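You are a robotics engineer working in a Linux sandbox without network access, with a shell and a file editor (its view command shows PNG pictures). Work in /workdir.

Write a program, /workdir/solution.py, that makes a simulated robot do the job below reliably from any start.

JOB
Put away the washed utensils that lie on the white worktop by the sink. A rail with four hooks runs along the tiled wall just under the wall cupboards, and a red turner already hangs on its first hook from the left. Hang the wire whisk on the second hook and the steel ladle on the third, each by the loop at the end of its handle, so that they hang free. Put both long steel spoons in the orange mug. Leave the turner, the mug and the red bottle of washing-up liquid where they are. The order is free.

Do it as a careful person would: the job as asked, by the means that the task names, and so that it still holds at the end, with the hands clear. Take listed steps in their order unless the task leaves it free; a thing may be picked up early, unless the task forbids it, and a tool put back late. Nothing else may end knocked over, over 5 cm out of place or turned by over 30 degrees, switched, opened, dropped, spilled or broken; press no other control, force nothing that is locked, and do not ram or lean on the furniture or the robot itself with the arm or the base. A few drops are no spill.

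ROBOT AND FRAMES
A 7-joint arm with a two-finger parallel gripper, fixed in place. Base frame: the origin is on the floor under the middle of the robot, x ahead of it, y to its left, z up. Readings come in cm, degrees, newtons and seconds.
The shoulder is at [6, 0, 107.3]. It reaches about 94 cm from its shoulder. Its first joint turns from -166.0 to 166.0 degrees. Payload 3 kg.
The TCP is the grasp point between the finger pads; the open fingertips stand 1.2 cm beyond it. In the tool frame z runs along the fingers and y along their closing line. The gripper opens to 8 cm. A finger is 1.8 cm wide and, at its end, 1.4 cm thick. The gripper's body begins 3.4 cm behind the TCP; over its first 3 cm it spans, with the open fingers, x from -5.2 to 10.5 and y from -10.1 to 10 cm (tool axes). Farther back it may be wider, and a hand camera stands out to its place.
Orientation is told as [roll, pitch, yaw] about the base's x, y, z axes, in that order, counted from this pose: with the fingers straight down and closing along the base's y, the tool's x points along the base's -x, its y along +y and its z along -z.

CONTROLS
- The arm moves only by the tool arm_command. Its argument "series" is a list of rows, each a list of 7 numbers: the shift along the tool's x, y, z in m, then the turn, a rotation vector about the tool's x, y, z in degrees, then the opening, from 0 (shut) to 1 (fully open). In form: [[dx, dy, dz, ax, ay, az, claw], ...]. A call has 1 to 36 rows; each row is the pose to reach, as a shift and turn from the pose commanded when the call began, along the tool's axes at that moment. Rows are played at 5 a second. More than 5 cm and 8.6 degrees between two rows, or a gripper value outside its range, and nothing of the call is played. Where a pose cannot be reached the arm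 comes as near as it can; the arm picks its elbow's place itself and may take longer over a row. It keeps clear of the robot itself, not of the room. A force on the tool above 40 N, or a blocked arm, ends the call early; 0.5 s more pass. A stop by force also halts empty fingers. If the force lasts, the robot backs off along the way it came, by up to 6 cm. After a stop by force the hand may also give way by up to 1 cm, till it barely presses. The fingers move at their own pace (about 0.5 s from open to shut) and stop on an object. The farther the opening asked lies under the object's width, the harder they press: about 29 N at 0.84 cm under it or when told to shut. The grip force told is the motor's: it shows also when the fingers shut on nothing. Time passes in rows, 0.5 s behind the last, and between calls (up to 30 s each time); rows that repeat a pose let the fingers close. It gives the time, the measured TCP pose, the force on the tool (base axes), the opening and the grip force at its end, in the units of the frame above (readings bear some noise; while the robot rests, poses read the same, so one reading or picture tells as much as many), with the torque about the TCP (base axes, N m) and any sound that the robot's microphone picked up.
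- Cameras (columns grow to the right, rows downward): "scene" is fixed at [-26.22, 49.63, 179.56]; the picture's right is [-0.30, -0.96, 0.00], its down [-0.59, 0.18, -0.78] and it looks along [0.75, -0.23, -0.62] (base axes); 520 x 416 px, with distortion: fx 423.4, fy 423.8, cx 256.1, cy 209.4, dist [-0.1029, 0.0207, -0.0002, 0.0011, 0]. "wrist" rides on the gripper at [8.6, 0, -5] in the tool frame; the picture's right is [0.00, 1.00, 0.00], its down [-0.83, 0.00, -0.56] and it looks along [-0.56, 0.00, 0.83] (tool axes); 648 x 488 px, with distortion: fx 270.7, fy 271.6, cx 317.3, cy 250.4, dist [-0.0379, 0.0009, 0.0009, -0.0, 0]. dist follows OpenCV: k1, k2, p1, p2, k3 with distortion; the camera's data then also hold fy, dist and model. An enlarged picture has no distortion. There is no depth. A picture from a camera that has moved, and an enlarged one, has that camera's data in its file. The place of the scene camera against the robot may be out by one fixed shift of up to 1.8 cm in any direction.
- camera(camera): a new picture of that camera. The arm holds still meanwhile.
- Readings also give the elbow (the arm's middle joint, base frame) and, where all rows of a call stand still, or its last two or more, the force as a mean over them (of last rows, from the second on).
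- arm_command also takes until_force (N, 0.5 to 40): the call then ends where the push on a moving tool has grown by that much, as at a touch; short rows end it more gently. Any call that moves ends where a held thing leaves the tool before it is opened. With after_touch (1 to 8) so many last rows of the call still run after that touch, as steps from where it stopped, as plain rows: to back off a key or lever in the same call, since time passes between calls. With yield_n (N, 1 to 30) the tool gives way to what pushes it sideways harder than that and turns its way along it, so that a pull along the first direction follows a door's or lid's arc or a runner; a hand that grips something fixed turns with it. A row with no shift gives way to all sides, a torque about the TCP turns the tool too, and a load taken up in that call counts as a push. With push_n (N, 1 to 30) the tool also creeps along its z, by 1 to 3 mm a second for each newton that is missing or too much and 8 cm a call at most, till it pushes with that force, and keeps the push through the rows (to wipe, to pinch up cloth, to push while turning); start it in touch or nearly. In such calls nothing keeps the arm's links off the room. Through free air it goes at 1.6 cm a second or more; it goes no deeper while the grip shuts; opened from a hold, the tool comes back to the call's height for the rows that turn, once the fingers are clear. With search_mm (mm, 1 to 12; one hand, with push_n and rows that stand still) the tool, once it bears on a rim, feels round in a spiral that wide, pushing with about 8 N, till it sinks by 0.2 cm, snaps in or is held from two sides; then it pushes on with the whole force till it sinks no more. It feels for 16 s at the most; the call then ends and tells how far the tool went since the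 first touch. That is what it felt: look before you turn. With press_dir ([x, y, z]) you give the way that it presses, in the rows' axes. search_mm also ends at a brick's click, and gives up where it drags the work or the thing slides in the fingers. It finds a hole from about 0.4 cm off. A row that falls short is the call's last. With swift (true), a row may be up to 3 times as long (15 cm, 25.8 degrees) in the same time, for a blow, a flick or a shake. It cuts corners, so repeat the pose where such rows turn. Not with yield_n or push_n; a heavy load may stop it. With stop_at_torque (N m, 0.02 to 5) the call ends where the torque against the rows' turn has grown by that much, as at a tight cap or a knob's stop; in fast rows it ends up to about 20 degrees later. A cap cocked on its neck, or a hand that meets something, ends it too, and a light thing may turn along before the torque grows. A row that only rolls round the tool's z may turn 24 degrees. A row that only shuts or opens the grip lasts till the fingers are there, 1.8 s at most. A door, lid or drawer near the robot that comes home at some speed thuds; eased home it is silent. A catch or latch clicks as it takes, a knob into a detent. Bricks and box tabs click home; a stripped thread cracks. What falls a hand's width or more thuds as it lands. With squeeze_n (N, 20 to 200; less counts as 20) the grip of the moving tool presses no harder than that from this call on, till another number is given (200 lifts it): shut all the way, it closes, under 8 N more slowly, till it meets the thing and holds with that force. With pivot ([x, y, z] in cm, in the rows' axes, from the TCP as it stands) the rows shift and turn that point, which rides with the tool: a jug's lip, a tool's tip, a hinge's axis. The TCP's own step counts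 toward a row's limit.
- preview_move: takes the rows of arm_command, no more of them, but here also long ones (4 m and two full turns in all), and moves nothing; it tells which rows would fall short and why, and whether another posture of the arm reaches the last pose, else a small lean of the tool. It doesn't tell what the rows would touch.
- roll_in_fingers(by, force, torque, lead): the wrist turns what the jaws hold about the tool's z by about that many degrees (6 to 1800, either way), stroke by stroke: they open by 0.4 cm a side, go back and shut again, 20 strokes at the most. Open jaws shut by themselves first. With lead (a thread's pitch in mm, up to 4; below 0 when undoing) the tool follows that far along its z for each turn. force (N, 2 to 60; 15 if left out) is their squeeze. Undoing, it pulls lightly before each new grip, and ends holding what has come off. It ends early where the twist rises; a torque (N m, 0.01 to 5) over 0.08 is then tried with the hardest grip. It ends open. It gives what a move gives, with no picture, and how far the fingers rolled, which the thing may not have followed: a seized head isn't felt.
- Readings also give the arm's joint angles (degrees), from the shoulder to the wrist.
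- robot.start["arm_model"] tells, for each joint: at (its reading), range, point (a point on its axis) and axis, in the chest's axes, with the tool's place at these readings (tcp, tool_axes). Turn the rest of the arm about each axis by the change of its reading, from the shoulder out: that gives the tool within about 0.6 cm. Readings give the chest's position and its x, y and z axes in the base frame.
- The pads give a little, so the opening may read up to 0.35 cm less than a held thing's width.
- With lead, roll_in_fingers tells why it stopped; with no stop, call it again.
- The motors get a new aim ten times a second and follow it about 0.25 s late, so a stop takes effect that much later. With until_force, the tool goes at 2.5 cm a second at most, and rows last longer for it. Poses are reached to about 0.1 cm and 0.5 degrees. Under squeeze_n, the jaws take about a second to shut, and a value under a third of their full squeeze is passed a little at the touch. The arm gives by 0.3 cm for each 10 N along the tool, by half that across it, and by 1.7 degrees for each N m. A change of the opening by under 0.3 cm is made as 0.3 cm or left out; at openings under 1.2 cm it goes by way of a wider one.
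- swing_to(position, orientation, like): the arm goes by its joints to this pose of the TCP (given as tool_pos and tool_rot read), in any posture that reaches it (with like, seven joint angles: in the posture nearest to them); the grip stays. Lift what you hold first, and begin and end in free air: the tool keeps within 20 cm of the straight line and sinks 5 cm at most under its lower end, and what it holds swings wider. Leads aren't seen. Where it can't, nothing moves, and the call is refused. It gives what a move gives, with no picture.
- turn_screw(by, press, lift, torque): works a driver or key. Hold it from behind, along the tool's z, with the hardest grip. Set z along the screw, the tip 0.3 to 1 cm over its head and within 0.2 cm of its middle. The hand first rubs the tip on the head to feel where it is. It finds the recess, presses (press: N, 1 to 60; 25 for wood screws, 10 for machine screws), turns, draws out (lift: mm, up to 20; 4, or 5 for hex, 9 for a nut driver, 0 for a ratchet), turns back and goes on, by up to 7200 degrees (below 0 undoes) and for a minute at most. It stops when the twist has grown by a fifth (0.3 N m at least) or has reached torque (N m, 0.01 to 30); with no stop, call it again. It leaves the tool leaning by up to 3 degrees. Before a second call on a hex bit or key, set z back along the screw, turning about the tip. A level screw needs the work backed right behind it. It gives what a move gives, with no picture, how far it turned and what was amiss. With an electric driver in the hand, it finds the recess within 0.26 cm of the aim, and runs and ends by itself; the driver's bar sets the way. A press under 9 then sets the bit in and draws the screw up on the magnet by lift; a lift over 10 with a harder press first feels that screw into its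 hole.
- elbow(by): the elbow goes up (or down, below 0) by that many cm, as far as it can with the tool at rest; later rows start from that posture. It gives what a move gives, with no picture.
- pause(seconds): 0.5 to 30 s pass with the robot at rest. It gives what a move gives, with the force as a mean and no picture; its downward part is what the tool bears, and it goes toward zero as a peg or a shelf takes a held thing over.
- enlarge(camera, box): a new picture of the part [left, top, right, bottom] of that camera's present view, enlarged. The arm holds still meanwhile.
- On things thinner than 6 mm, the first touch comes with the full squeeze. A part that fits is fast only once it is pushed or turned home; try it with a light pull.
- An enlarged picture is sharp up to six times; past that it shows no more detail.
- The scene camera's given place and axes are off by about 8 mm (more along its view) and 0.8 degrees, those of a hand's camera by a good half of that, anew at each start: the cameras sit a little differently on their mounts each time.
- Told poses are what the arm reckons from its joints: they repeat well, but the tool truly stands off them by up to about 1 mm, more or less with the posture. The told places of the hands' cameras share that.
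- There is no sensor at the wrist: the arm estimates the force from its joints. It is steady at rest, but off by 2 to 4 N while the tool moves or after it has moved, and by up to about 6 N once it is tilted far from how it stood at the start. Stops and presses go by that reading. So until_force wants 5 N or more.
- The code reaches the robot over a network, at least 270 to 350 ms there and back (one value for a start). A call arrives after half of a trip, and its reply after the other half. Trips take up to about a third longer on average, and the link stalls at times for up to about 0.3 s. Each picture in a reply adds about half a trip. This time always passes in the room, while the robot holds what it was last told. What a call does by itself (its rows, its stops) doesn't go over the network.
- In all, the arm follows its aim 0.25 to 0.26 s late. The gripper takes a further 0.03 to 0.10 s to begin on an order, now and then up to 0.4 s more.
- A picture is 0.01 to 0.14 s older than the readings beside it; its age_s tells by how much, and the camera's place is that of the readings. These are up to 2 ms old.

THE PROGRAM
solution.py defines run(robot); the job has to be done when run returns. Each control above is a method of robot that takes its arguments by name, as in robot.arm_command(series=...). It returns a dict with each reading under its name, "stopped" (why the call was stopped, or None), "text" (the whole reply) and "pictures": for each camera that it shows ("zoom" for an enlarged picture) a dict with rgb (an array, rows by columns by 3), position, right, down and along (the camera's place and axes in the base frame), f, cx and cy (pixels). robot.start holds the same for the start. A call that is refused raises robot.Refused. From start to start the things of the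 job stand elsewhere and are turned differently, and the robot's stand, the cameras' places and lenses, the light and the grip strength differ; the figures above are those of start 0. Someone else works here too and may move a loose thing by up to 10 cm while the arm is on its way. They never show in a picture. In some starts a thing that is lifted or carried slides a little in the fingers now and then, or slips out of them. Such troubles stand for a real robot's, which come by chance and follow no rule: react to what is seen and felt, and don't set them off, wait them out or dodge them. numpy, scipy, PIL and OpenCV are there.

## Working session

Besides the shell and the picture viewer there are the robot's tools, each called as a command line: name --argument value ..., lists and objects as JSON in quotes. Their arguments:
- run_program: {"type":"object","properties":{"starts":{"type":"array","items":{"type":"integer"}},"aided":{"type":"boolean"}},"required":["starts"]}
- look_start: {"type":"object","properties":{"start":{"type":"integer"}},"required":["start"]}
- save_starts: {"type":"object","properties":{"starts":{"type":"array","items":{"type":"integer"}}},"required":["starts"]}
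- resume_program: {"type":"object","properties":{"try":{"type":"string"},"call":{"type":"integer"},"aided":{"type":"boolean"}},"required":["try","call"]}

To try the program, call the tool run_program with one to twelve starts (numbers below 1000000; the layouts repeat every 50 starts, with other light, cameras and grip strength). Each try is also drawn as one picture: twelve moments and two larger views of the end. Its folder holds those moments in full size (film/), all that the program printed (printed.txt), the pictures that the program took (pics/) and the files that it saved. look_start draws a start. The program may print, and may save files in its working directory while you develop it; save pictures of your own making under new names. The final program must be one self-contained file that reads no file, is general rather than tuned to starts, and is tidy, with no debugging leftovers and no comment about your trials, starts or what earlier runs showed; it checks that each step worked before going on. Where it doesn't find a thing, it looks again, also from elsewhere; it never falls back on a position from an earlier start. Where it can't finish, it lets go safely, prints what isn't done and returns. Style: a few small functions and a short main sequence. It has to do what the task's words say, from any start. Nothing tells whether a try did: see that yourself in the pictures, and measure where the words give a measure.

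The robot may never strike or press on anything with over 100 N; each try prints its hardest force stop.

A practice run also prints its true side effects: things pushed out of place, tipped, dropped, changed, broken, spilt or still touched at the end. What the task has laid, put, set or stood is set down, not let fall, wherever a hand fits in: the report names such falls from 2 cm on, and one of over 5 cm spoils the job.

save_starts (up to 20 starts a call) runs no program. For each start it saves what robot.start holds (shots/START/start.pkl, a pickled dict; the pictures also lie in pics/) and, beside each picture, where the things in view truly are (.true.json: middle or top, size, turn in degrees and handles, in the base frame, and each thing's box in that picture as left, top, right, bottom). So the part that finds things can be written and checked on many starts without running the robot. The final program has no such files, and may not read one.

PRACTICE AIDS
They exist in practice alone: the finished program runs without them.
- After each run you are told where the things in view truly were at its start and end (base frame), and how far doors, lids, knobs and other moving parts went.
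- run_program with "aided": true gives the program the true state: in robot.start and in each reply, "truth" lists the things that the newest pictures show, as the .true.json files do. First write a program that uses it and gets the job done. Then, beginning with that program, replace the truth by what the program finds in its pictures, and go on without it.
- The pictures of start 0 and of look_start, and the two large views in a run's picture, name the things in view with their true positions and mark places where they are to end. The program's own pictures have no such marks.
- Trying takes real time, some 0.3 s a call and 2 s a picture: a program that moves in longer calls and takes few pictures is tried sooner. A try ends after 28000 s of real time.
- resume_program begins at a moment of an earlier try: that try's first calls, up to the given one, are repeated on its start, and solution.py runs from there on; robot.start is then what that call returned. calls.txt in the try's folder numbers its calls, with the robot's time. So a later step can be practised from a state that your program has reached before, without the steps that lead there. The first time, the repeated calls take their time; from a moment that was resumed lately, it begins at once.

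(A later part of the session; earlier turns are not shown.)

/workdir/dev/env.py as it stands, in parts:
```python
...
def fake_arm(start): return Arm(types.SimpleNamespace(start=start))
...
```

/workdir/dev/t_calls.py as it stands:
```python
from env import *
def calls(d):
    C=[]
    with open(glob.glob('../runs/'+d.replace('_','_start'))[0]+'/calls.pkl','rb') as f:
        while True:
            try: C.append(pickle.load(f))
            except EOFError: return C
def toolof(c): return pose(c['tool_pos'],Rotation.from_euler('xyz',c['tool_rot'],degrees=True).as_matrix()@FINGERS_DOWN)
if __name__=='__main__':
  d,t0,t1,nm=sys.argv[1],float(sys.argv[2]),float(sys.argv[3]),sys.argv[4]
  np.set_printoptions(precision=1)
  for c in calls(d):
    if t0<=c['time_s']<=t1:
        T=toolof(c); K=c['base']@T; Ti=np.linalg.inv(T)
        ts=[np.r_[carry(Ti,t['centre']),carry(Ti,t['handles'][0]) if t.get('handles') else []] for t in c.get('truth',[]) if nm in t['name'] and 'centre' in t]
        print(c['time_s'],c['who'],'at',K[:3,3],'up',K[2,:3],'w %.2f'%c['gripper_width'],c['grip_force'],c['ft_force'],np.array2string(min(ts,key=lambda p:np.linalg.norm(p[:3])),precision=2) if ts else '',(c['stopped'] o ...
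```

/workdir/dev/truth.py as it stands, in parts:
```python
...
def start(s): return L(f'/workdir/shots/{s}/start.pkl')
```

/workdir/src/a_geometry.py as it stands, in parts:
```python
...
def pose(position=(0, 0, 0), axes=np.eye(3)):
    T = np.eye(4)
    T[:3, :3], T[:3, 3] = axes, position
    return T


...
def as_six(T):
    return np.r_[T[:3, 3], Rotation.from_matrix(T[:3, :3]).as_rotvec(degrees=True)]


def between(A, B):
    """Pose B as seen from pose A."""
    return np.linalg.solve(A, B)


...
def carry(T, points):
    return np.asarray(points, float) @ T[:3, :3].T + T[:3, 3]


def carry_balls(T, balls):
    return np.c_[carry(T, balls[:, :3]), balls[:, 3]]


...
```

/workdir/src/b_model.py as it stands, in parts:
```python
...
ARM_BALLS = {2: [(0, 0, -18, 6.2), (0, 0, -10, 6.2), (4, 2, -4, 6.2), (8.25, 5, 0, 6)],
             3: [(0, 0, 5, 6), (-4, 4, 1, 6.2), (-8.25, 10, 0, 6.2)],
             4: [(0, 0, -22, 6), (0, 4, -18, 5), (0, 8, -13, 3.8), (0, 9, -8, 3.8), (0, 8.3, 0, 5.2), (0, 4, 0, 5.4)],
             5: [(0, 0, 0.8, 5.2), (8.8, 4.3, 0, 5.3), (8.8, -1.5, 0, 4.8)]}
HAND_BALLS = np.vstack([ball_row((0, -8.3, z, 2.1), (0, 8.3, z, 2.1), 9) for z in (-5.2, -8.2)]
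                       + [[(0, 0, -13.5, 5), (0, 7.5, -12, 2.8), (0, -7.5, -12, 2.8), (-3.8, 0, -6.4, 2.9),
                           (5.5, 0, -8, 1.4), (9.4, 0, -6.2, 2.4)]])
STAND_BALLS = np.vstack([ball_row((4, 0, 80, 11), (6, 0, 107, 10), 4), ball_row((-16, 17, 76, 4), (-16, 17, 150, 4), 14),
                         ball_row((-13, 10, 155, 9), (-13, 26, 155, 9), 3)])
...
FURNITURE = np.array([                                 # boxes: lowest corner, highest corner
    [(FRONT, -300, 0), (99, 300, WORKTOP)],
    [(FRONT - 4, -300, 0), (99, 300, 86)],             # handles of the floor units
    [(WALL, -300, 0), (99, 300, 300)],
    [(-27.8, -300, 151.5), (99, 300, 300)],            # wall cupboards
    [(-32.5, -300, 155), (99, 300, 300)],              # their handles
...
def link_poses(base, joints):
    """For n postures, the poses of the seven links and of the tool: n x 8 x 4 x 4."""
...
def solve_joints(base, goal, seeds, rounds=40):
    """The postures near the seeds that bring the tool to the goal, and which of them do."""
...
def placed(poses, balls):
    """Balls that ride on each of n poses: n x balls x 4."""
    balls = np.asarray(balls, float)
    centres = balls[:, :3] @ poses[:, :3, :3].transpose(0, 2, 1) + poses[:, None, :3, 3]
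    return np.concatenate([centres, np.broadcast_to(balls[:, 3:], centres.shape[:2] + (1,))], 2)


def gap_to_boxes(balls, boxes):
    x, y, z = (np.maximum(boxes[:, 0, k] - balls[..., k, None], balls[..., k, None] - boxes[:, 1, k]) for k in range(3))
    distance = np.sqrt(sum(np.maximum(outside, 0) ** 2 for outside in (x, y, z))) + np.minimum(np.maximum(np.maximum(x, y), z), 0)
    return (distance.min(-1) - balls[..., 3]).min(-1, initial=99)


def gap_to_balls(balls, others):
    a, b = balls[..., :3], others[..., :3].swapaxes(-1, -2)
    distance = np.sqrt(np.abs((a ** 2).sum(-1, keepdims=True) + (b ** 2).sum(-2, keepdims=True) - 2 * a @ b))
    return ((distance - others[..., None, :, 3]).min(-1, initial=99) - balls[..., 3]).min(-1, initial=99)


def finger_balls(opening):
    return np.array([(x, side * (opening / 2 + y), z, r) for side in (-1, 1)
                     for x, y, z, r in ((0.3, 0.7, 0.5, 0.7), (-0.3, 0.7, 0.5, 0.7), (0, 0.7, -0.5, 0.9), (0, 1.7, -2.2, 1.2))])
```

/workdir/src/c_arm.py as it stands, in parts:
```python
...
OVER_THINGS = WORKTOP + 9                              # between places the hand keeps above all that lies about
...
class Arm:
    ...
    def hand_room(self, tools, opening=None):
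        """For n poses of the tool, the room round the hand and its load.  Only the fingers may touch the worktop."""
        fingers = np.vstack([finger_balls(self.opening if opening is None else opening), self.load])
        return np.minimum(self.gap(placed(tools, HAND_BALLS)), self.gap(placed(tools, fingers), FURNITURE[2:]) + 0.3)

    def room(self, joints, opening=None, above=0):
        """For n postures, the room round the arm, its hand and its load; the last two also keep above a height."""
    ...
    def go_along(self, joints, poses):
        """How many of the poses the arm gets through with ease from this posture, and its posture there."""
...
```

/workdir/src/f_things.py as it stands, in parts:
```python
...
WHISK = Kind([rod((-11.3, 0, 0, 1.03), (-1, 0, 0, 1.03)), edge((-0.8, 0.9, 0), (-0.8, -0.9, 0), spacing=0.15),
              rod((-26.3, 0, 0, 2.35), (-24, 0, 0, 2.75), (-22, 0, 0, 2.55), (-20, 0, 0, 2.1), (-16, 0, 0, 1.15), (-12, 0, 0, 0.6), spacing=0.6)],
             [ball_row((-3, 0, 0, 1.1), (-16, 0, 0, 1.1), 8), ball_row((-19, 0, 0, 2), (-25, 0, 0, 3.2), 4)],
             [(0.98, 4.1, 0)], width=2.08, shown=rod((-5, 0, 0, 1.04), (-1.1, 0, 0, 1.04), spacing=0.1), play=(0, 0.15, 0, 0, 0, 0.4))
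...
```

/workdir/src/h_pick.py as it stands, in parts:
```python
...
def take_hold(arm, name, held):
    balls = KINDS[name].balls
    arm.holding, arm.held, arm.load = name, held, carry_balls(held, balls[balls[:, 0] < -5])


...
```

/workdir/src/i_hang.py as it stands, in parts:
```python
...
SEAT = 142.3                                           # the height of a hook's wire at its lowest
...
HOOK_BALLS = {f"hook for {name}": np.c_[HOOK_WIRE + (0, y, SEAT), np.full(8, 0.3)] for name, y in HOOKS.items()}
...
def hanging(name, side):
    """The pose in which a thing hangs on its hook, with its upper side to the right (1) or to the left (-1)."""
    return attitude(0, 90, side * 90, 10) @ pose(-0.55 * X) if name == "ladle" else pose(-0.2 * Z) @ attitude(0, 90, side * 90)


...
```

View /workdir/runs/040_start84/film.png

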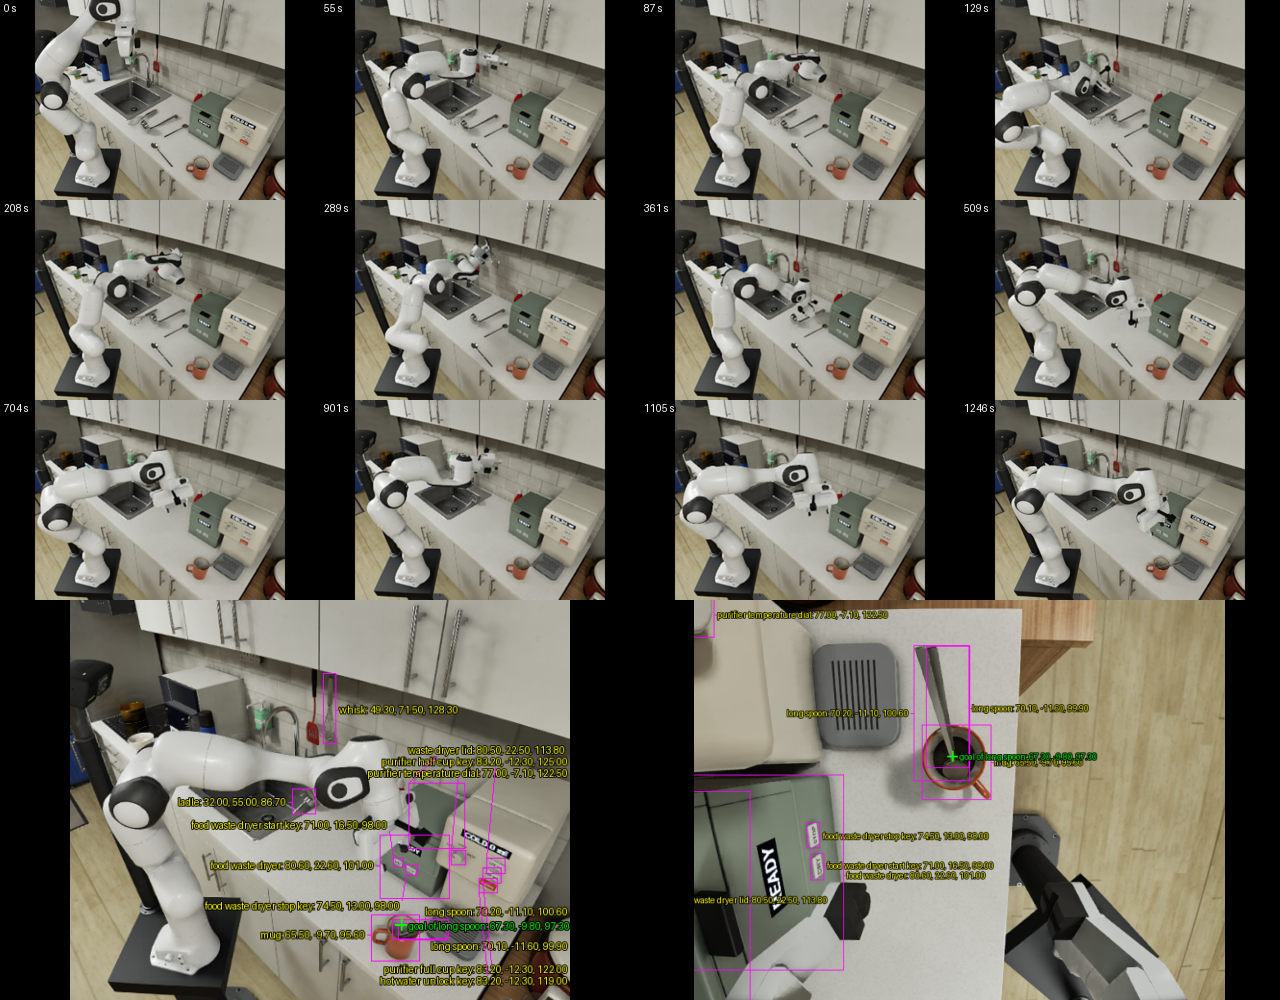

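```bash
cd /workdir/dev; cat > t_near.py <<'E'
from t_calls import *
def near(run,t,n=6):
    C=calls(run); c=min(C,key=lambda c:abs(c['time_s']-t)); base=c['base']; q=np.array(c['joint angles'])
    links=link_poses(base,q); R=[]
    parts={('link',k):placed(links[:,k],b)[0] for k,b in ARM_BALLS.items()}
    parts['hand']=placed(links[:,7],HAND_BALLS)[0]; parts['fing']=placed(links[:,7],finger_balls(c['gripper_width']))[0]
    st=carry_balls(base,STAND_BALLS)
    for nm,bs in parts.items():
        for i,b in enumerate(bs):
            for j in range(len(FURNITURE)): R.append((gap_to_boxes(b[None],FURNITURE[j:j+1]),nm,i,'box',j,b))
            R.append((gap_to_balls(b[None],st[4:]),nm,i,'post',0,b))
            if nm not in(('link',2),('link',3)): R.append((gap_to_balls(b[None],st[:4]),nm,i,'trunk',0,b))
            for h,hb in HOOK_BALLS.items(): R.append((gap_to_balls(b[None],hb),nm,i,h,0,b))
    print(run,c['time_s'],c['who'],q,'F in K',base[:3,:3]@c['ft_force'],'torque',base[:3,:3]@c['wrist_torque'],'tool',(base@toolof(c))[:3,3])
    for r in sorted(R,key=lambda r:r[0])[:n]: print('  %.1f'%r[0],*r[1:])
    return c
if __name__=='__main__':
    near('040_86',197); near('040_86',199); near('040_74',315); near('040_74',317)
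    for t in (102,118,123,124,140):
        c=min(calls('040_84'),key=lambda c:abs(c['time_s']-t))
        print(c['time_s'],[(x['name'],carry(c['base'],x['centre']),x['yaw']) for x in c['truth'] if x['name'] in('ladle','whisk')])
E
./py t_near.py; grep spot ../runs/040_start84/log.txt | head -14 | cut -c1-100
```

```text
040_86 197.0 hang [  81.8   37.1   -0.4   67.9 -127.4   82.4 -107.8] F in K [-4.31  5.03  0.7 ] torque [ 0.25  0.26 -0.07] tool [ -4.5   -4.84 133.96]
  3.9 hand 20 box 11 [ -7.44   3.91 123.26   2.8 ]
  4.3 hand 9 box 10 [ -4.23   2.48 124.91   2.1 ]
  4.3 hand 9 box 11 [ -4.23   2.48 124.91   2.1 ]
  4.6 hand 20 box 10 [ -7.44   3.91 123.26   2.8 ]
  5.1 hand 0 box 10 [ -2.15   1.09 126.56   2.1 ]
  5.3 hand 23 box 10 [ -8.58   5.39 136.48   2.4 ]
040_86 198.7 hang [  85.4   34.3    0.2   75.6 -126.6   88.7 -106.5] F in K [11.68  8.68 19.  ] torque [ 0.41  0.55 -0.21] tool [ -8.25  -2.41 131.71]
  3.9 ('link', 5) 1 box 6 [-25.61   9.31 117.97   5.3 ]
  4.2 hand 0 box 11 [ -5.92   3.55 124.29   2.1 ]
  4.4 hand 0 box 10 [ -5.92   3.55 124.29   2.1 ]
  4.5 hand 9 box 11 [ -8.     4.94 122.63   2.1 ]
  5.2 hand 9 box 10 [ -8.     4.94 122.63   2.1 ]
  6.1 hand 1 box 10 [ -7.42   2.68 125.44   2.1 ]
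040_74 315.4 see_hanging [ -51.2  -40.6  121.5   73.8 -127.6   42.1 -100.5] F in K [ 1.6 -1.1  2. ] torque [-0.05  0.11 -0.21] tool [ -9.62  -7.3  135.34]
  0.7 ('link', 2) 2 post 0 [-73.83   9.77 125.79   6.2 ]
  1.0 ('link', 2) 3 post 0 [-67.68  12.08 125.71   6.  ]
  4.5 ('link', 2) 1 post 0 [-80.6    7.36 123.7    6.2 ]
  6.2 ('link', 3) 1 post 0 [-63.93   8.09 131.88   6.2 ]
  7.3 hand 23 box 10 [-10.15   3.81 133.55   2.4 ]
  7.5 ('link', 3) 0 post 0 [-69.45   3.95 131.26   6.  ]
040_74 317.0 see_hanging [ -51.2  -31.4  121.    77.1 -134.4   27.1 -112.2] F in K [ 2.6 -2.  -0.3] torque [ 0.09 -0.01  0.1 ] tool [-12.18 -10.36 136.58]
  1.8 ('link', 2) 3 post 0 [-70.23   9.93 129.83   6.  ]
  2.9 ('link', 2) 2 post 0 [-76.33   7.72 128.89   6.2 ]
  5.5 ('link', 3) 2 post 0 [-60.34   5.89 138.71   6.2 ]
  6.9 ('link', 2) 1 post 0 [-82.78   5.61 125.74   6.2 ]
  7.0 hand 8 box 3 [-19.08  -6.55 142.42   2.1 ]
  7.1 ('link', 3) 1 post 0 [-67.12   5.16 135.79   6.2 ]
101.8 [('whisk', array([-36.48, -13.32,  93.7 ]), -135.0), ('ladle', array([-22.69, -25.84,  95.4 ]), -148.0)]
118.0 [('whisk', array([-36.48, -13.32,  93.7 ]), -135.0), ('ladle', array([-22.69, -25.84,  95.4 ]), -148.0)]
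122.8 [('whisk', array([-36.48, -13.32,  93.7 ]), -135.0), ('ladle', array([-22.62, -25.91,  95.4 ]), -148.0)]
124.0 [('whisk', array([-36.48, -13.32,  93.7 ]), -135.0), ('ladle', array([-22.55, -25.84,  95.4 ]), -148.0)]
139.6 [('whisk', array([-36.48, -13.32,  93.7 ]), -135.0), ('ladle', array([-22.55, -25.84,  95.4 ]), -148.0)]
[27/52] spot mug 0.87 [-45.79 -69.76] 132.42
[27/65] spot ladle 0.70 [-18.03 -29.66] -13.00
[27/77] spot first spoon 0.95 [-39.27 -37.09] 168.35
[27/89] spot second spoon 0.88 [-52.49 -56.38] -99.69
[27/102] spot whisk 0.58 [-22.34 -13.12] 0.39
[27/115] spot whisk 0.58 [-22.34 -13.12] 0.37
[144/248] spot mug 0.68 [-45.67 -69.34] 128.19
[144/256] spot ladle 0.59 [ -8.63 -28.95] -13.15
[144/260] spot first spoon 0.93 [-39.22 -36.9 ] 168.76
[144/267] spot second spoon 0.72 [-52.02 -56.25] -98.06
[144/272] spot whisk 0.71 [-22.54 -12.88] 0.26
[144/284] spot ladle 0.59 [ -8.63 -28.94] -13.14
[450/705] spot mug 0.85 [-45.74 -69.6 ] 133.08
[450/715] spot ladle 0.24 [-24.47 -66.11] -78.88
```

```bash
cd /workdir/dev; ./py t_calls.py 040_86 186 208 whisk | cut -c1-190; cat > t_x.py <<'E'
from t_near import *
for t in (306,313): near('040_74',t,3)
for c in calls('040_86'):
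    if 190<c['time_s']<207: print(c['time_s'],[(carry(c['base'],x['centre']),carry(c['base'],x['handles'][0])) for x in c['truth'] if x['name']=='whisk'])
for c in calls('040_74'):
    if 310<c['time_s']<325: print(c['time_s'],c['who'],c['joint angles'],c['elbow'],c['ft_force'],c['wrist_torque'])
E
./py t_x.py; grep "refused" ../runs/040_start74/log.txt | head -3; ls ../runs/040_start74/film
```

```text
187.2 thread_whisk at [ -8.9  -6.6 140.5] up [0.1 0.9 0.4] w 1.94 30.4 [-7.9, 0.6, 0.6] [-3.   -0.03 -2.02  3.64  0.1   2.58] stopped in row 5: the force on the tool changed by
192.3 hang at [ -4.5  -4.8 133.9] up [0.6 0.6 0.6] w 1.92 29.7 [-6.9, 1.1, 1.6] [-3.04 -0.04 -1.88  3.81 -0.    2.5 ] 
197.0 hang at [ -4.5  -4.8 134. ] up [0.6 0.6 0.6] w 7.83 0.1 [-6.6, 0.5, 0.7] [-1.82 -3.96 -2.97  4.14 -1.62  1.9 ] 
198.7 hang at [ -8.2  -2.4 131.7] up [0.6 0.6 0.6] w 8.02 6.2 [2.1, 14.4, 19.0] [-0.3  -2.8  -0.5   4.58 -1.33  5.73] 
199.9 free_hand at [ -8.3  -2.4 131.7] up [0.6 0.6 0.6] w 8.02 5.8 [1.3, 14.2, 20.1] [-0.31 -2.79 -0.48  4.63 -1.4   5.77] 
201.7 see_hanging at [-14.3   0.6 130.5] up [0.5 0.7 0.4] w 7.80 0.0 [-6.4, -0.8, 0.8] [-1.35 -7.91 11.39  2.42 -1.55 14.78] 
203.4 see_hanging at [-24.    2.  126.9] up [0.5 0.9 0.2] w 7.80 0.0 [-6.9, -0.2, -2.7] [-3.1  -1.62 23.    0.05  5.68 24.7 ] 
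206.3 survey at [-25.8  -3.7 126.8] up [ 0.7  0.7 -0. ] w 7.80 0.1 [-6.4, 0.4, -1.5] [ 7.84 -3.98 23.79 12.97  2.32 23.77] 
207.9 survey at [-28.9  -8.  125.8] up [ 0.8  0.5 -0.3] w 7.80 0.1 [-5.5, 1.0, -1.9] [17.24 -8.38 22.29 23.5  -3.65 20.17] 
040_74 306.5 hang [ -66.   -55.   131.2   48.1 -117.    53.2  -97. ] F in K [3.  0.1 2.5] torque [-0.01 -0.16 -0.35] tool [ -5.21  -5.13 136.6 ]
  2.7 hand 23 box 10 [ -6.11   6.01 135.51   2.4 ]
  4.7 ('link', 2) 1 post 0 [-75.39   5.75 119.69   6.2 ]
  4.8 ('link', 2) 2 post 0 [-68.04   7.17 119.74   6.2 ]
040_74 313.0 hang [ -53.8  -48.7  129.2   69.1 -122.4   62.9  -90.4] F in K [1.5 0.3 1.3] torque [ 0.28  0.03 -0.42] tool [ -8.46  -2.51 132.31]
  -0.1 ('link', 2) 2 post 0 [-71.56  10.91 122.45   6.2 ]
  1.4 ('link', 2) 3 post 0 [-65.65  13.51 121.33   6.  ]
  2.8 ('link', 2) 1 post 0 [-78.46   8.14 121.56   6.2 ]
192.3 [(array([ -5.88,  -6.33, 131.  ]), array([ -2.7 ,  -3.02, 137.7 ]))]
197.0 [(array([ -3.76,  -3.23, 129.  ]), array([ -1.92,  -1.81, 136.7 ]))]
198.7 [(array([ -6.58,  -1.24, 129.7 ]), array([ -3.19,  -0.96, 137.  ]))]
199.9 [(array([ -6.58,  -1.24, 129.7 ]), array([ -3.12,  -0.89, 137.  ]))]
201.7 [(array([ -0.5 ,   0.59, 128.3 ]), array([ -0.43,  -0.19, 136.4 ]))]
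203.4 [(array([ -0.85,   0.38, 128.3 ]), array([ -0.64,  -0.26, 136.4 ]))]
206.3 [(array([ -0.85,   0.38, 128.3 ]), array([ -0.64,  -0.26, 136.4 ]))]
311.2 hang [-66.0, -55.2, 131.0, 48.0, -116.8, 53.3, -97.0] [-0.09, 29.1, 120.9] [0.1, 3.3, 2.3] [0.16, 0.13, -0.39]
313.0 hang [-53.8, -48.7, 129.2, 69.1, -122.4, 62.9, -90.4] [-4.9, 25.7, 124.31] [-0.3, 1.5, 1.3] [-0.03, 0.28, -0.42]
315.4 see_hanging [-51.2, -40.6, 121.5, 73.8, -127.6, 42.1, -100.5] [-3.49, 23.0, 128.49] [1.1, 1.6, 2.0] [-0.11, -0.05, -0.21]
317.0 see_hanging [-51.2, -31.4, 121.0, 77.1, -134.4, 27.1, -112.2] [-1.12, 20.1, 132.12] [2.0, 2.6, -0.3] [0.01, 0.09, 0.1]
318.3 free_hand [-51.1, -31.3, 121.0, 77.1, -134.7, 27.1, -111.9] [-1.12, 20.1, 132.12] [2.3, 2.0, 0.1] [-0.04, 0.15, 0.03]
320.2 see_hanging [-48.8, -18.1, 121.7, 83.6, -147.6, 9.0, -122.8] [2.1, 15.1, 135.99] [2.9, 2.7, 1.0] [0.0, 0.21, 0.18]
321.6 see_hanging [-35.4, -3.7, 122.9, 90.5, -154.5, -9.0, -141.1] [4.69, 9.4, 138.5] [2.7, 4.3, 1.9] [-0.37, 0.22, 0.3]
324.8 survey [-31.5, -1.2, 118.5, 94.0, -137.9, -0.7, -136.7] [5.92, 8.6, 138.8] [2.1, 3.0, 1.5] [-0.16, 0.25, 0.1]
00_0s.png
01_41s.png
02_70s.png
03_95s.png
04_121s.png
05_183s.png
06_242s.png
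07_307s.png
08_393s.png
09_497s.png
10_645s.png
11_775s.png
```

View /workdir/runs/040_start74/film/07_307s.png

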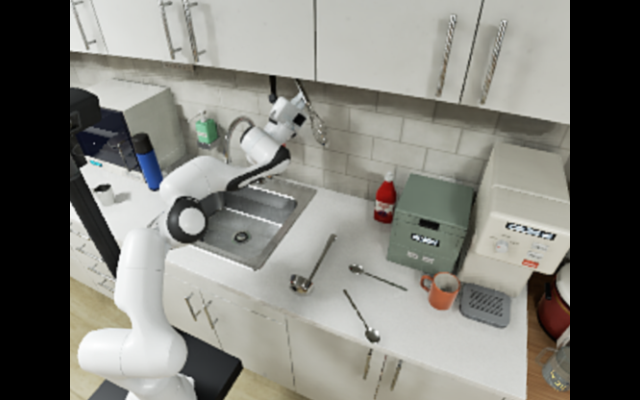

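```bash
cd /workdir/dev; cat > t_x.py <<'E'
from t_near import *
def sv(q):
    links=link_poses(np.eye(4),np.array(q,float)); tool=links[:,7]; axes=links[:,:7,:3,2]
    J=np.concatenate([np.cross(axes,tool[:,None,:3,3]-links[:,:7,:3,3])/100,axes],2)[0].T
    return np.linalg.norm(np.linalg.pinv(J.T)[:3],2)
for c in calls('040_74'):
    if 310<c['time_s']<325: print(c['time_s'],c['joint angles'],'%.1f N per Nm'%sv(c['joint angles']))
A=[]
for d in glob.glob('../runs/04*')+glob.glob('../runs/039*'):
    A+=[sv(c['joint angles']) for c in calls(d.split('/')[-1].replace('_start','_'))[::3]]
print(np.percentile(A,[50,90,99,99.9,100]))
E
./py t_x.py; grep -h STOP ../runs/03[1-9]*/log.txt ../runs/04*/log.txt | grep -v "left the tool" | cut -c1-60,120-220
```

```text
311.2 [-66.0, -55.2, 131.0, 48.0, -116.8, 53.3, -97.0] 17.3 N per Nm
313.0 [-53.8, -48.7, 129.2, 69.1, -122.4, 62.9, -90.4] 9.5 N per Nm
315.4 [-51.2, -40.6, 121.5, 73.8, -127.6, 42.1, -100.5] 9.5 N per Nm
317.0 [-51.2, -31.4, 121.0, 77.1, -134.4, 27.1, -112.2] 9.7 N per Nm
318.3 [-51.1, -31.3, 121.0, 77.1, -134.7, 27.1, -111.9] 9.7 N per Nm
320.2 [-48.8, -18.1, 121.7, 83.6, -147.6, 9.0, -122.8] 10.9 N per Nm
321.6 [-35.4, -3.7, 122.9, 90.5, -154.5, -9.0, -141.1] 64.2 N per Nm
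324.8 [-31.5, -1.2, 118.5, 94.0, -137.9, -0.7, -136.7] 34.2 N per Nm
[  5.54   8.55  17.27 106.   129.47]
[1016/1480] STOP free_hand stopped in row 1: the force on th-0.1, -0.9, 0.8] [ 63.7 -17.3 -34.9 159.5 -25.6  36.6 -80.3]
[8/16] STOP survey the arm was blocked (arm near the robot's0, 0.0] [ 95.3 -14.2   3.4  66.4  -0.3 127.5  98.8]
[247/386] STOP close_on stopped in row 6: the force on the t, -0.9, 0.3] [  57.5  -10.2   10.   156.9   -0.7   28.2 -156.5]
[552/790] STOP close_on stopped in row 6: the force on the t2, -0.4, 0.7] [   2.7   31.7   63.6  122.2  -38.3   44.2 -180.3]
[375/592] STOP close_on stopped in row 6: the force on the t, -0.3, 0.6] [  61.8  -10.2   -4.2  157.2   -3.9   27.8 -165.7]
[767/1177] STOP close_on stopped in row 6: the force on the .3, 0.4, 1.4] [  31.4   -9.9   25.9  155.8    7.6   28.2 -177. ]
[539/1068] STOP right_ladle stopped in row 2: the force on t[-0.3, -0.5, 2.5] [107.1  22.  -68.2 120.9  20.6  54.4 108.2]
[938/2450] STOP right_ladle stopped in row 34: the force on [0.6, 1.3, -0.4] [ 143.9  -34.2 -111.3  117.1  -38.5   59.9 -173.4]
[979/2559] STOP right_ladle stopped in row 34: the force on [-1.3, 0.4, -0.3] [ -26.1   23.6   57.7  119.7  -26.7   54.1 -185.9]
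[363/944] STOP close_on stopped in row 1: the force on the t2, 0.5, -1.4] [  66.3   -8.3  -45.8  150.1   -1.8   37.6 -108.7]
[352/897] STOP close_on stopped in row 1: the force on the t4, 0.7, 0.2] [-69.  -17.9  91.5 142.   20.2  41.7 100.1]
[446/1110] STOP close_on stopped in row 1: the force on the .0, 1.1, 0.6] [110.8  30.9 -88.3 140.4  36.5  47.6  88.5]
[317/426] STOP see_hanging the force on the tool passed its 2.0, 2.6, -0.3] [ -51.2  -31.4  121.    77.1 -134.4   27.1 -112.2]
[825/1289] STOP close_on stopped in row 1: the force on the .1, 1.8, -0.7] [ -4.3  -4.4 -16.8 149.  -11.1  33.8  77.9]
[351/555] STOP close_on stopped in row 1: the force on the t, -0.8, 0.3] [ 34.1 -10.5  -8.7 156.1 -12.2  33.2  80.7]
```

```bash
cd /workdir/dev; ./py t_calls.py 040_84 369 401 ladle | cut -c1-170; grep -h "held ladle" ../runs/03[1-9]*/log.txt ../runs/04*/log.txt | awk '{gsub(/[\[\]]/," "); printf "%s:%s ", $4,$9}' | cut -c1-1500; cat drop2.py | head -30
```

```text
369.0 pick at [-25.4 -25.   94.3] up [ 0.  0. -1.] w 1.19 19.9 [0.5, 0.5, -3.5] [ 2.85 -0.16 -3.15  8.58 -0.08 -0.71] 
371.0 pick at [-25.4 -25.  105.3] up [ 0.  0. -1.] w 1.19 19.2 [-0.1, 2.0, -3.0] [ 1.19 -0.13 -3.57  7.38 -0.04 -3.51] 
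381.6 come_to_hook at [-23.8 -23.6 106.4] up [-0.  -0.1 -1. ] w 1.19 19.6 [0.9, -0.8, -1.7] [ 1.13 -0.1  -3.54  7.36 -0.11 -3.53] 
383.1 come_to_hook at [-22.1 -22.  107.6] up [-0.2 -0.1 -1. ] w 1.19 19.9 [1.1, -0.8, -1.6] [ 1.14 -0.09 -3.62  7.31 -0.05 -3.51] 
384.6 come_to_hook at [-20.4 -20.3 109. ] up [-0.3 -0.1 -0.9] w 1.19 20.2 [-0.8, -0.2, -2.3] [ 1.07 -0.03 -3.62  7.27 -0.12 -3.57] 
386.2 come_to_hook at [-18.7 -18.5 110.7] up [-0.4  0.1 -0.9] w 1.19 20.4 [-1.4, 0.5, -2.6] [ 1.1  -0.01 -3.54  7.33 -0.   -3.54] 
387.6 come_to_hook at [-18.  -17.6 111.2] up [-0.4  0.2 -0.9] w 1.19 20.0 [-2.3, -0.1, -1.6] [ 1.09 -0.06 -3.52  7.35  0.03 -3.47] 
388.9 come_to_hook at [-17.3 -16.6 111.8] up [-0.4  0.4 -0.8] w 1.16 20.0 [-1.4, 0.0, -2.0] [ 1.26  0.01 -3.49  7.42  0.03 -3.51] 
390.2 come_to_hook at [-16.7 -15.7 112.5] up [-0.3  0.5 -0.8] w 1.16 19.7 [0.5, 1.5, -3.2] [ 1.31  0.03 -3.37  7.51  0.08 -3.5 ] 
391.6 come_to_hook at [-15.9 -14.8 113.1] up [-0.1  0.6 -0.8] w 1.16 19.6 [-1.1, 0.2, -2.3] [ 1.34  0.08 -3.45  7.53  0.05 -3.51] 
392.9 come_to_hook at [-15.2 -13.9 113.9] up [ 0.1  0.7 -0.7] w 1.16 20.4 [0.0, 0.0, -2.3] [ 1.35  0.04 -3.39  7.53  0.13 -3.51] 
394.3 come_to_hook at [-14.6 -13.  114.8] up [ 0.3  0.7 -0.7] w 1.16 19.5 [0.3, 0.6, -1.6] [ 1.39  0.04 -3.45  7.49  0.09 -3.5 ] 
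395.6 come_to_hook at [-13.9 -12.1 115.6] up [ 0.4  0.6 -0.7] w 1.16 19.6 [-0.2, -3.5, -2.5] [ 1.43  0.03 -3.37  7.59  0.07 -3.44] 
397.0 come_to_hook at [-13.3 -11.2 116.6] up [ 0.6  0.5 -0.6] w 1.16 20.3 [-1.4, 0.2, -1.3] [ 1.44 -0.06 -3.42  7.62 -0.01 -3.5 ] 
398.3 come_to_hook at [-12.9 -10.7 117.9] up [ 0.7  0.4 -0.6] w 0.00 14.1 [-2.5, 1.3, -0.2] [ -1.87 -11.67  15.19   3.82 -12.97  17.16] the held thing left the tool; the 
399.5 free_hand at [-12.9 -10.7 117.8] up [ 0.7  0.4 -0.6] w 0.00 14.4 [-1.4, 0.6, -0.1] [ -9.35 -21.97  26.09 -10.52 -24.97  31.41] 
400.9 free_hand at [-12.9 -10.7 117.8] up [ 0.7  0.4 -0.6] w 1.19 0.0 [-1.4, 0.6, -0.2] [ -9.29 -21.98  26.11 -10.6  -24.97  31.44] 
1.29:-0.07 1.28:-1.24 0.80:0.73 1.16:-3.14 0.05:-0.18 1.09:0.17 1.04:-1.01 0.64:-4.27 1.23:-1.46 0.76:0.71 0.75:-0.06 1.15:0.62 0.41:-2.9 0.59:-5.99 0.46:-8.23 0.53:-2.95 1.19:0.74 0.77:0.98 0.78:-2.3 1.21:0.65 0.72:-1.02 0.78:-3.25 1.14:-1.07 1.21:2.37 0.90:-4.21 0.89:-4.2 1.12:-2.1 0.84:2.13 0.95:-6.37 0.91:1.98 1.18:-0.57 0.96:-3.29 0.95:-3.36 0.93:-28.39 1.31:0.01 1.28:-0.55 1.20:-1.98 1.36:-2.51 1.24:-0.41 1.35:-11.89 1.22:-1. 1.10:-1.63 1.34:-2.75 1.22:-0.85 0.76:-2.41 0.81:-4.1 1.28:-0.21 0.87:-2.78 0.72:-3.03 1.27:0.81 0.84:-1.78 0.91:-3.87 1.06:-0.65 0.90:0.59 0.99:-4.86 1.17:0.11 1.20:-1.03 1.22:-4.11 1.16:-2.16 0.85:-0.48 0.80:-2.69 1.21:-1.92 1.15:-0.41 1.21:-0.08 1.23:-0.4 0.85:-1.12 0.88:-4. 1.22:-0.64 0.89:-0.14 0.82:-2.79 1.28:-1.97 0.86:-1.81 0.84:-4.98 1.25:0.11 0.91:-3.56 0.93:-3.19 1.19:-2.64 0.81:-5.59 0.93:-5.92 1.22:-3.33 0.85:0.5 0.78:-4.86 1.19:-0.62 0.76:-1.18 0.89:-3.05 1.24:-1.4 1.32:-1.64 1.43:-0.78 0.79:-1.18 0.77:-4.72 1.20:-4.49 0.74:-8.93 0.91:-5.56 1.24:0.47 1.16:-1.71 1.05:-3.06 1.34:-13.47 0.97:-15.45 1.36:-15.2 0.99:-13.25 1.35:-14.21 0.98:-14.53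 1.39:-14.37 0.98:-14.23 1.25:-7.81 0.73:-4.92 0.95:-5.27 1.33:0.9 1.05:-1.35 1.02:-1.63 1.19:-1.77 0.85:2.45 0.74:-2.25 1.26:-0.87 0.83:-1.49 0.78:-5.76 0.99:-28.39 1.04:-1.7 0.87:3.47 0.82:-6.53 1.29:-2.02 0.92:-6.42 0.95:-4.94 

_rl=right_ladle
def right_ladle(arm,place):
    p=_rl(arm,place); truth_of('ladle'); return p
def run(robot):
    arm=Arm(robot); arm.base=np.array([[0.7088440057133651, 0.7053652781107327, 0.0, -86.67680731361975], [-0.7053652781107326, 0.708844005713365, 0.0, -10.19086919642681], [0.0, 0.0, 1.0000000000000004, 0.0], [0.0, 0.0, 0.0, 1.0]]); arm.mount=np.array([[0.9999991090387534, 0.0013348863994253237, 0.0, 0.0948747060441975], [-0.0013348863994253266, 0.9999991090387528, 0.0, 0.3892028930911349], [6.683412740342002e-19, -5.262181109063493e-17, 1.0, 0.6419389346767456], [0.0, 0.0, 0.0, 1.0]]); arm.clutter.update(HOOK_BALLS)
    sign=1
    for k, roll in enumerate((-45,75,-90,115,-65,0)):
        try:
            free_hand(arm)
            places=survey(arm,{},SURVEYS[k%2]); truth_of('ladle')
            if 'ladle' not in places: continue
            note('ROLL',roll_of(places['ladle']))
            pick(arm,'ladle',places.pop('ladle'))
            if not roll: break
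            ways=[]
            for h in (98,101,104,107,110):
              for yaw in (0,20,-20,45,-45):
                tool=arm.tool_for(pose((-33,-27,h))@turn(Z,yaw)@turn(X,sign*roll)@pose(15*X))
                ways.append([pose(6*Z)@tool,tool])
            ways=[ways[i] for i in arm.ranked([w[1] for w in ways],np.arange(len(ways))/2,3)]
            n,joints=arm.plan(ways,3,5); arm.travel(joints); arm.move(ways[n][1])
            note('DROP',sign*roll,(arm.tool@arm.held)[:3,3])
            arm.release([3,3,3],5)
        except (Failed, robot.Refused) as trouble:
            note("FAILED", trouble)
```

```bash
cd /workdir/dev; cat dry.py; cat > t_x.py <<'E'
from t_near import *
for d in sorted(glob.glob('../runs/04*')+glob.glob('../runs/03[89]*')):
    C=calls(d.split('/')[-1].replace('_start','_')); out=[]
    for a,b,c in zip(C,C[1:],C[2:]):
        if b['who']=='come_to_hook' and c['who'].startswith('thread'):
            out.append((b['holding'],np.round((a['base']@toolof(a))[:3,3]).tolist()))
    print(d[8:],out)
E
./py t_x.py
```

```text
"""Kinematic dry run with true perception: python dry.py first last [shake] [mix]"""
from env import *
import env, os
G=env.__dict__
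B=L('bases.pkl')
def truth_pose(base,t):
    n=t['name']; c=carry(base,t['centre']); yaw=t['yaw']+heading(base[:3,0])
    if n=='long spoon': yaw+=-90 if SPOON_SIGN else 90
    return c,yaw
def scene(s):
    import t_find
    arm=fake_arm(L(f'/workdir/shots/{s}/start.pkl')); base=B[s]; P={}; ts=things0(s); K=true_kitchen(ts)
    if K is not None: base=np.linalg.inv(K)
    for t in ts:
        if t['name'] in t_find.KINDS:
            n=t['name'] if 'spoon' not in t['name'] else 'first spoon' if 'first spoon' not in P else 'second spoon'
            P[n]=level(t_find.truth_pose(base,t))@KINDS[n].rests[0]
        if t['name']=='mug': P['mug']=base@pose((*t['centre'][:2],100.3))@turn(Z,t['yaw'])@pose((-1.95,0,0))
    return base,P
if not os.path.exists('scenes.pkl'): pickle.dump([scene(s) for s in range(40)],open('scenes.pkl','wb'))
SC=L('scenes.pkl')
class Refused(Exception): pass
class Fake:
    Refused=Refused
    def __init__(s,start,base,P):
        s.start=start; s.base=base; s.P=P; s.q=np.array(start['joint angles'],float); s.w=8; s.hold=None; s.worst={}; s.n=0; s.hung={}; s.inmug=[]; s.log=[]; s.carried={}
    def T(s): return link_poses(np.eye(4),s.q)[0,7]
    def read(s,stopped=None):
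        T=s.T(); s.n+=1
        return dict(tool_pos=T[:3,3],tool_rot=Rotation.from_matrix(T[:3,:3]@FINGERS_DOWN).as_euler('xyz',degrees=True),gripper_width=s.w,stopped=stopped,ft_force=0,grip_force=0,time_s=0,**{'joint angles':s.q.copy()})
    def who(s):
        f=sys._getframe(2); out=[]
        while f:
            if f.f_code.co_name not in("approach","move","swing",'travel','<genexpr>','arm_command','release','face','look_down'): out.append(f.f_code.co_name)
            f=f.f_back
        return out[0]
    def audit(s,qs):
        a=s.arm.emptied(); a.base=s.base; w=s.who()
        skip=[s.hold and s.hold[0],s.busy]+[n for n in HOOK_BALLS if w in('thread_whisk','thread_ladle','hang','come_to_hook')]+s.inmug*(w=='stand_in_mug')
        a.clutter={n:carry_balls(T,KINDS[n].balls) for n,T in s.P.items() if n not in skip}|{n:b for n,b in HOOK_BALLS.items() if n not in skip}
        a.opening=s.w; a.refused=[]
        if s.hold and w!='stand_in_mug': b=KINDS[s.hold[0]].balls; a.load=carry_balls(s.hold[1],b[b[:,0]<-5])
        r=a.room(np.array(qs)).min(); s.worst[w]=min(s.worst.get(w,9),r)
        if r<-1 and VERBOSE: print_('AUDIT',w,r,link_poses(s.base,np.array(qs))[[0,-1],7,:3,3],{n:round(float(gap_to_balls(placed(link_poses(s.base,np.array(qs))[:,7],np.vstack([HAND_BALLS,finger_balls(s.w)])),b).min()),1) for n,b in a.clutter.items() if 'hook' not in n},{n:round(float(gap_to_balls(placed(link_poses(s.base,np.array(qs))[:,7],np.vstack([HAND_BALLS,finger_balls(s.w)])),b).min()),1) for n,b in s.arm.clutter.items() if 'hook' not in n})
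    def swing_to(s,position,orientation,like):
        q=np.array(like); s.audit(np.linspace(s.q,q,8)); s.q=q; s.track()
        if s.hold: s.carried.setdefault(s.hold[0],[]).append(carry(s.P[s.hold[0]],(-18 if s.hold[0]=='ladle' else -12,0,0)))
        return s.read()
    def track(s):
        if s.hold: s.P[s.hold[0]]=s.base@s.T()@s.hold[1]
    def arm_command(s,series,until_force=None,push_n=None):
        T0=s.arm.told; w=s.who(); qs=[s.q]; stop=None; before=s.base@s.T()
        for r in series:
            goal=T0@nudge(np.array(r[:6])*(100,100,100,1,1,1))
            q,ok=solve_joints(np.eye(4),goal,s.q,30)
            if not ok[0]: s.log.append('short in '+w); break
            if w=='thread_ladle' and until_force and carry(s.base@goal@s.hold[1],.75*X)[2]<SEAT+.25: stop='touch'; break
            if w=='thread_whisk' and until_force and abs(r[0])>.002 and abs(series[-1][0])>.01 and len(series)>12 and np.hypot(series[-1][0],series[-1][2])>.0125: stop='touch'; break
            s.q=q[0]; qs.append(s.q); s.track()
        s.audit(qs); op=series[-1][6]*8
        if w=="slide_clear" and until_force==14 and abs(series[-1][2])<abs(series[-1][0])+abs(series[-1][1]): s.P[s.busy]=pose((s.base@s.T()-before)[:3,3])@s.P[s.busy]
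        if op==0 and w=='close_on': s.hold=(s.busy,between(s.base@s.T(),s.P[s.busy]))
        if s.hold and op>KINDS[s.hold[0]].width:
            n=s.hold[0]; s.hold=None; s.busy=n
            if w=='hang': s.hung[n]=1; s.P[n]=pose((0,HOOKS[n],SEAT))@hanging(n,-np.sign(s.P[n][1,2]))
            if w=='stand_in_mug': s.inmug.append(n); s.P[n]=leaning_in(s.P['mug'],heading(s.P[n][:3,0]),36)
        s.w=max(op,KINDS[s.hold[0]].width if s.hold else 0)
        s.audit([s.q])
        return s.read(stop)
R=[None]; print_=print
class V:
    index=0
    def hide(s,b): pass
Arm.look=lambda s,*a: V()
_init=Arm.__init__
def init(s,robot): _init(s,robot); robot.arm=s; robot.busy=None
Arm.__init__=init
def bearings(arm): arm.base=R[0].base
def survey_(arm,stowed,stations):
    r=R[0]; r.busy=None
    for st in stations: look_down(arm,st,42,(*st[2:],0))
    out={n:T for n,T in r.P.items() if n not in r.hung and n not in r.inmug}
    for n,T in out.items(): arm.clutter[n]=carry_balls(T,KINDS[n].balls)
    return out
def closely(arm,name,place,again=False):
    r=R[0]; T=r.P[name]
    if name!='mug': r.busy=name

    seen=carry(np.linalg.inv(arm.tool@arm.lens),carry(T,KINDS[name].outline[:,:3])); u=seen[:,:2]/seen[:,2:]
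    share=((np.abs(u[:,0])<1.15)&(u[:,1]>-.9)&(u[:,1]<.8)).mean()
    if name=="ladle" and not again and not (u[np.argmax(KINDS[name].outline[:,0]),1]>-.84): r.log.append('ladle end out of view %.2f'%u[np.argmax(KINDS[name].outline[:,0]),1])
    if share<.4: r.log.append('%s %.2f in view in %s'%(name,share,sys._getframe(1).f_code.co_name))
    arm.clutter[name]=carry_balls(T,KINDS[name].balls); return T
def fit_(views,outline,start,*a,**k):
    w=sys._getframe(1).f_code.co_name; r=R[0]
    if w=='find_loop': return r.P['whisk'],1
    if w=='<genexpr>':
        f=sys._getframe(2)
        if f.f_code.co_name=='likeliest': return r.P['whisk'],1
        return start,float(f.f_locals['name'] in r.hung)
    if w=='see_standing': return (r.P[r.inmug[-1]],1) if r.inmug else (start,0)
    return start,1
def note_(*a):
    if a[0] in('FAILED','slide','lay down','refused','lead'): R[0].log.append(' '.join(str(x) for x in a[:2 if a[0]!='lead' else 9]))
    if VERBOSE: print(*a)
G.update(get_bearings=bearings,survey=survey_,look_closely=closely,fit=fit_,see_held=lambda arm: None,note=note_,match=lambda v,o,p,*a:np.zeros(len(p)),print=lambda *a:R[0].log.append(a[0]) if a[0].startswith('Not') else None,ROUNDS=5)
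def shaken(P,rng,names):
    for n in names:
        for _ in range(200):
            a=rng.uniform(0,360); T=pose(turn(Z,a)[:3,0]*rng.uniform(5,10))@P[n]; b=carry_balls(T,KINDS[n].balls)
            if on_worktop(b[:,:3],.5) and gap_to_boxes(b,FURNITURE[2:])>1 and gap_to_balls(b,np.vstack([carry_balls(P[m],KINDS[m].balls) for m in P if m!=n]))>1.5: P[n]=T; break
VERBOSE=os.environ.get('V')
if __name__=='__main__':
    shake=len(sys.argv)>3 and int(sys.argv[3]); mix=len(sys.argv)>4 and int(sys.argv[4])
    for s in range(int(sys.argv[1]),int(sys.argv[2])):
        rng=np.random.default_rng(s+1000*shake+77*mix); t0=time.time(); G['RANDOM']=np.random.default_rng(0)
        b=(s+mix)%40; P=dict(SC[s][1]); miss=[n for n in KINDS if n not in P]
        for n in miss: P[n]=next(SC[k][1][n] for k in range(40) if n in SC[k][1] and gap_to_balls(carry_balls(SC[k][1][n],KINDS[n].balls),np.vstack([carry_balls(P[m],KINDS[m].balls) for m in P]))>2)
        P['whisk']=P['whisk']@turn(X,17 if not shake else rng.uniform(-60,60))
        if shake: shaken(P,rng,[rng.choice(['whisk','ladle']),rng.choice(['first spoon','second spoon','mug'])])
        if VERBOSE: pickle.dump((P,SC[b][0]),open('lastP.pkl','wb'))
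        R[0]=r=Fake(L(f'/workdir/shots/{b}/start.pkl'),SC[b][0],P); G['run'](r)
        print(s,miss or '','%ds %d calls'%(time.time()-t0,r.n),list(r.hung)+r.inmug if len(r.hung)+len(r.inmug)<4 else 'OK',{k:round(v,1) for k,v in r.worst.items() if v<0},r.log,flush=True)
        if os.environ.get('C'): print('    ',' | '.join('%s %d calls ymax %.0f xmin %.0f zmax %.0f end %s'%(n[:6],len(p),np.max(p,0)[1],np.min(p,0)[0],np.max(p,0)[2],p[-1].round()) for n,p in r.carried.items()),flush=True)
038_start100 [('whisk', [-33.0, -26.0, 123.0]), ('ladle', [-33.0, -24.0, 120.0])]
038_start103 [('whisk', [-34.0, -23.0, 123.0]), ('ladle', [-34.0, -25.0, 117.0])]
038_start106 [('whisk', [-35.0, -24.0, 123.0]), ('ladle', [-33.0, -27.0, 116.0])]
038_start109 [('whisk', [-34.0, -23.0, 123.0]), ('ladle', [-33.0, -21.0, 124.0])]
038_start112 [('ladle', [-34.0, -24.0, 117.0])]
038_start115 [('whisk', [-35.0, -24.0, 123.0]), ('ladle', [-35.0, -24.0, 118.0])]
039_start112 [('whisk', [-34.0, -24.0, 123.0]), ('ladle', [-35.0, -24.0, 118.0])]
039_start127 [('whisk', [-35.0, -15.0, 134.0]), ('ladle', [-34.0, -25.0, 118.0])]
039_start129 [('whisk', [-35.0, -24.0, 123.0]), ('ladle', [-33.0, -27.0, 116.0])]
039_start131 [('whisk', [-32.0, -27.0, 123.0]), ('ladle', [-33.0, -22.0, 125.0])]
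039_start133 [('whisk', [-34.0, -23.0, 123.0]), ('ladle', [-33.0, -23.0, 120.0])]
039_start135 [('whisk', [-35.0, -23.0, 124.0]), ('whisk', [-33.0, -18.0, 134.0]), ('whisk', [-24.0, -11.0, 138.0]), ('ladle', [-33.0, -21.0, 125.0])]
039_start137 [('whisk', [-32.0, -26.0, 123.0]), ('ladle', [-33.0, -20.0, 123.0])]
039_start139 [('whisk', [-35.0, -24.0, 123.0]), ('ladle', [-34.0, -22.0, 124.0])]
040_start63 [('whisk', [-34.0, -24.0, 123.0]), ('ladle', [-33.0, -26.0, 117.0])]
040_start71 [('whisk', [-32.0, -26.0, 123.0]), ('ladle', [-35.0, -25.0, 117.0])]
040_start74 [('whisk', [-35.0, -22.0, 127.0]), ('ladle', [-38.0, -32.0, 120.0])]
040_start75 [('whisk', [-35.0, -23.0, 123.0]), ('ladle', [-34.0, -20.0, 123.0]), ('ladle', [-35.0, -21.0, 122.0]), ('ladle', [-35.0, -22.0, 121.0]), ('ladle', [-35.0, -22.0, 121.0]), ('ladle', [-34.0, -23.0, 120.0])]
040_start78 [('whisk', [-33.0, -20.0, 131.0]), ('ladle', [-37.0, -32.0, 119.0])]
040_start80 [('whisk', [-35.0, -24.0, 124.0]), ('ladle', [-34.0, -22.0, 124.0])]
040_start82 [('whisk', [-34.0, -24.0, 123.0]), ('ladle', [-33.0, -24.0, 120.0])]
040_start84 [('whisk', [-34.0, -23.0, 125.0])]
040_start86 [('whisk', [-32.0, -26.0, 124.0]), ('ladle', [-33.0, -21.0, 124.0])]
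040_start88 [('whisk', [-35.0, -23.0, 123.0]), ('ladle', [-33.0, -21.0, 124.0])]
```

```bash
cd /workdir/dev; cat > t_x.py <<'E'
from t_near import *
C=calls('040_84'); c=min(C,key=lambda c:abs(c['time_s']-383))
arm=fake_arm(L('../runs/040_start84/start.pkl')); arm.reading=c; arm.base=c['base']; arm.opening=0; take_hold(arm,'ladle',c['held']); arm.clutter.update(HOOK_BALLS)
arm.clutter['whisk']=carry_balls(pose((0,0,SEAT))@hanging('whisk',-1),WHISK.balls)
q=np.array([ 43.18,24.96,-4.56,71.95,81.79,87.89,109.09]); near=link_poses(arm.base,q)[0,7]
lead_in = [pose((-min(4 * k, 22), -1.6 * k, -2 * max(k - 4, 0))) @ near for k in range(12)]
print(arm.go_along(q,lead_in))
for T in lead_in:
    j,ok=solve_joints(arm.base,T,q,12); q=j[0]; print(q,ok,arm.room(j,above=OVER_THINGS),arm.hand_room(link_poses(arm.base,j)[:,7]),as_six(between(T,link_poses(arm.base,j)[0,7])))
E
./py t_x.py
```

```text
(1, array([ 43.18,  24.96,  -4.56,  71.95,  81.79,  87.89, 109.09]))
[ 43.18  24.96  -4.56  71.95  81.79  87.89 109.09] [ True] [0.98] [3.9] [ 0.  0.  0. -0.  0.  0.]
[ 42.36  16.61  -5.3   83.56  81.22  89.06 105.56] [ True] [0.64] [7.98] [-0.01 -0.    0.   -0.    0.   -0.  ]
[ 41.42   9.32  -6.18  93.09  80.34  90.49 103.01] [ True] [0.34] [8.26] [-0. -0.  0. -0.  0.  0.]
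[ 40.35   2.62  -7.21 101.3   79.15  92.15 101.11] [ True] [1.29] [8.26] [-0. -0.  0. -0.  0.  0.]
[ 39.15  -3.69  -8.41 108.52  77.64  94.01  99.74] [ True] [3.72] [8.26] [-0. -0.  0. -0.  0.  0.]
[ 37.78  -9.31  -9.77 116.93  75.64  95.53  96.46] [ True] [6.85] [10.26] [-0. -0. -0. -0.  0.  0.]
[ 36.56 -11.18 -11.13 121.18  73.97  97.01  93.59] [ True] [9.02] [12.37] [-0. -0. -0. -0.  0.  0.]
[ 35.72  -9.44 -12.35 121.72  72.97  98.3   90.87] [ True] [9.78] [13.56] [-0. -0.  0. -0.  0. -0.]
[ 34.87  -7.47 -13.54 122.01  71.96  99.56  88.15] [ True] [9.23] [11.3] [-0. -0.  0. -0.  0. -0.]
[ 34.01  -5.28 -14.68 122.04  70.95 100.8   85.43] [ True] [7.82] [9.17] [-0. -0.  0. -0.  0. -0.]
[ 33.13  -2.86 -15.77 121.82  69.97 102.02  82.72] [ True] [5.82] [7.23] [-0. -0.  0. -0.  0. -0.]
[ 32.23  -0.24 -16.79 121.36  69.02 103.21  80.03] [ True] [3.98] [5.62] [-0. -0.  0. -0.  0. -0.]
```

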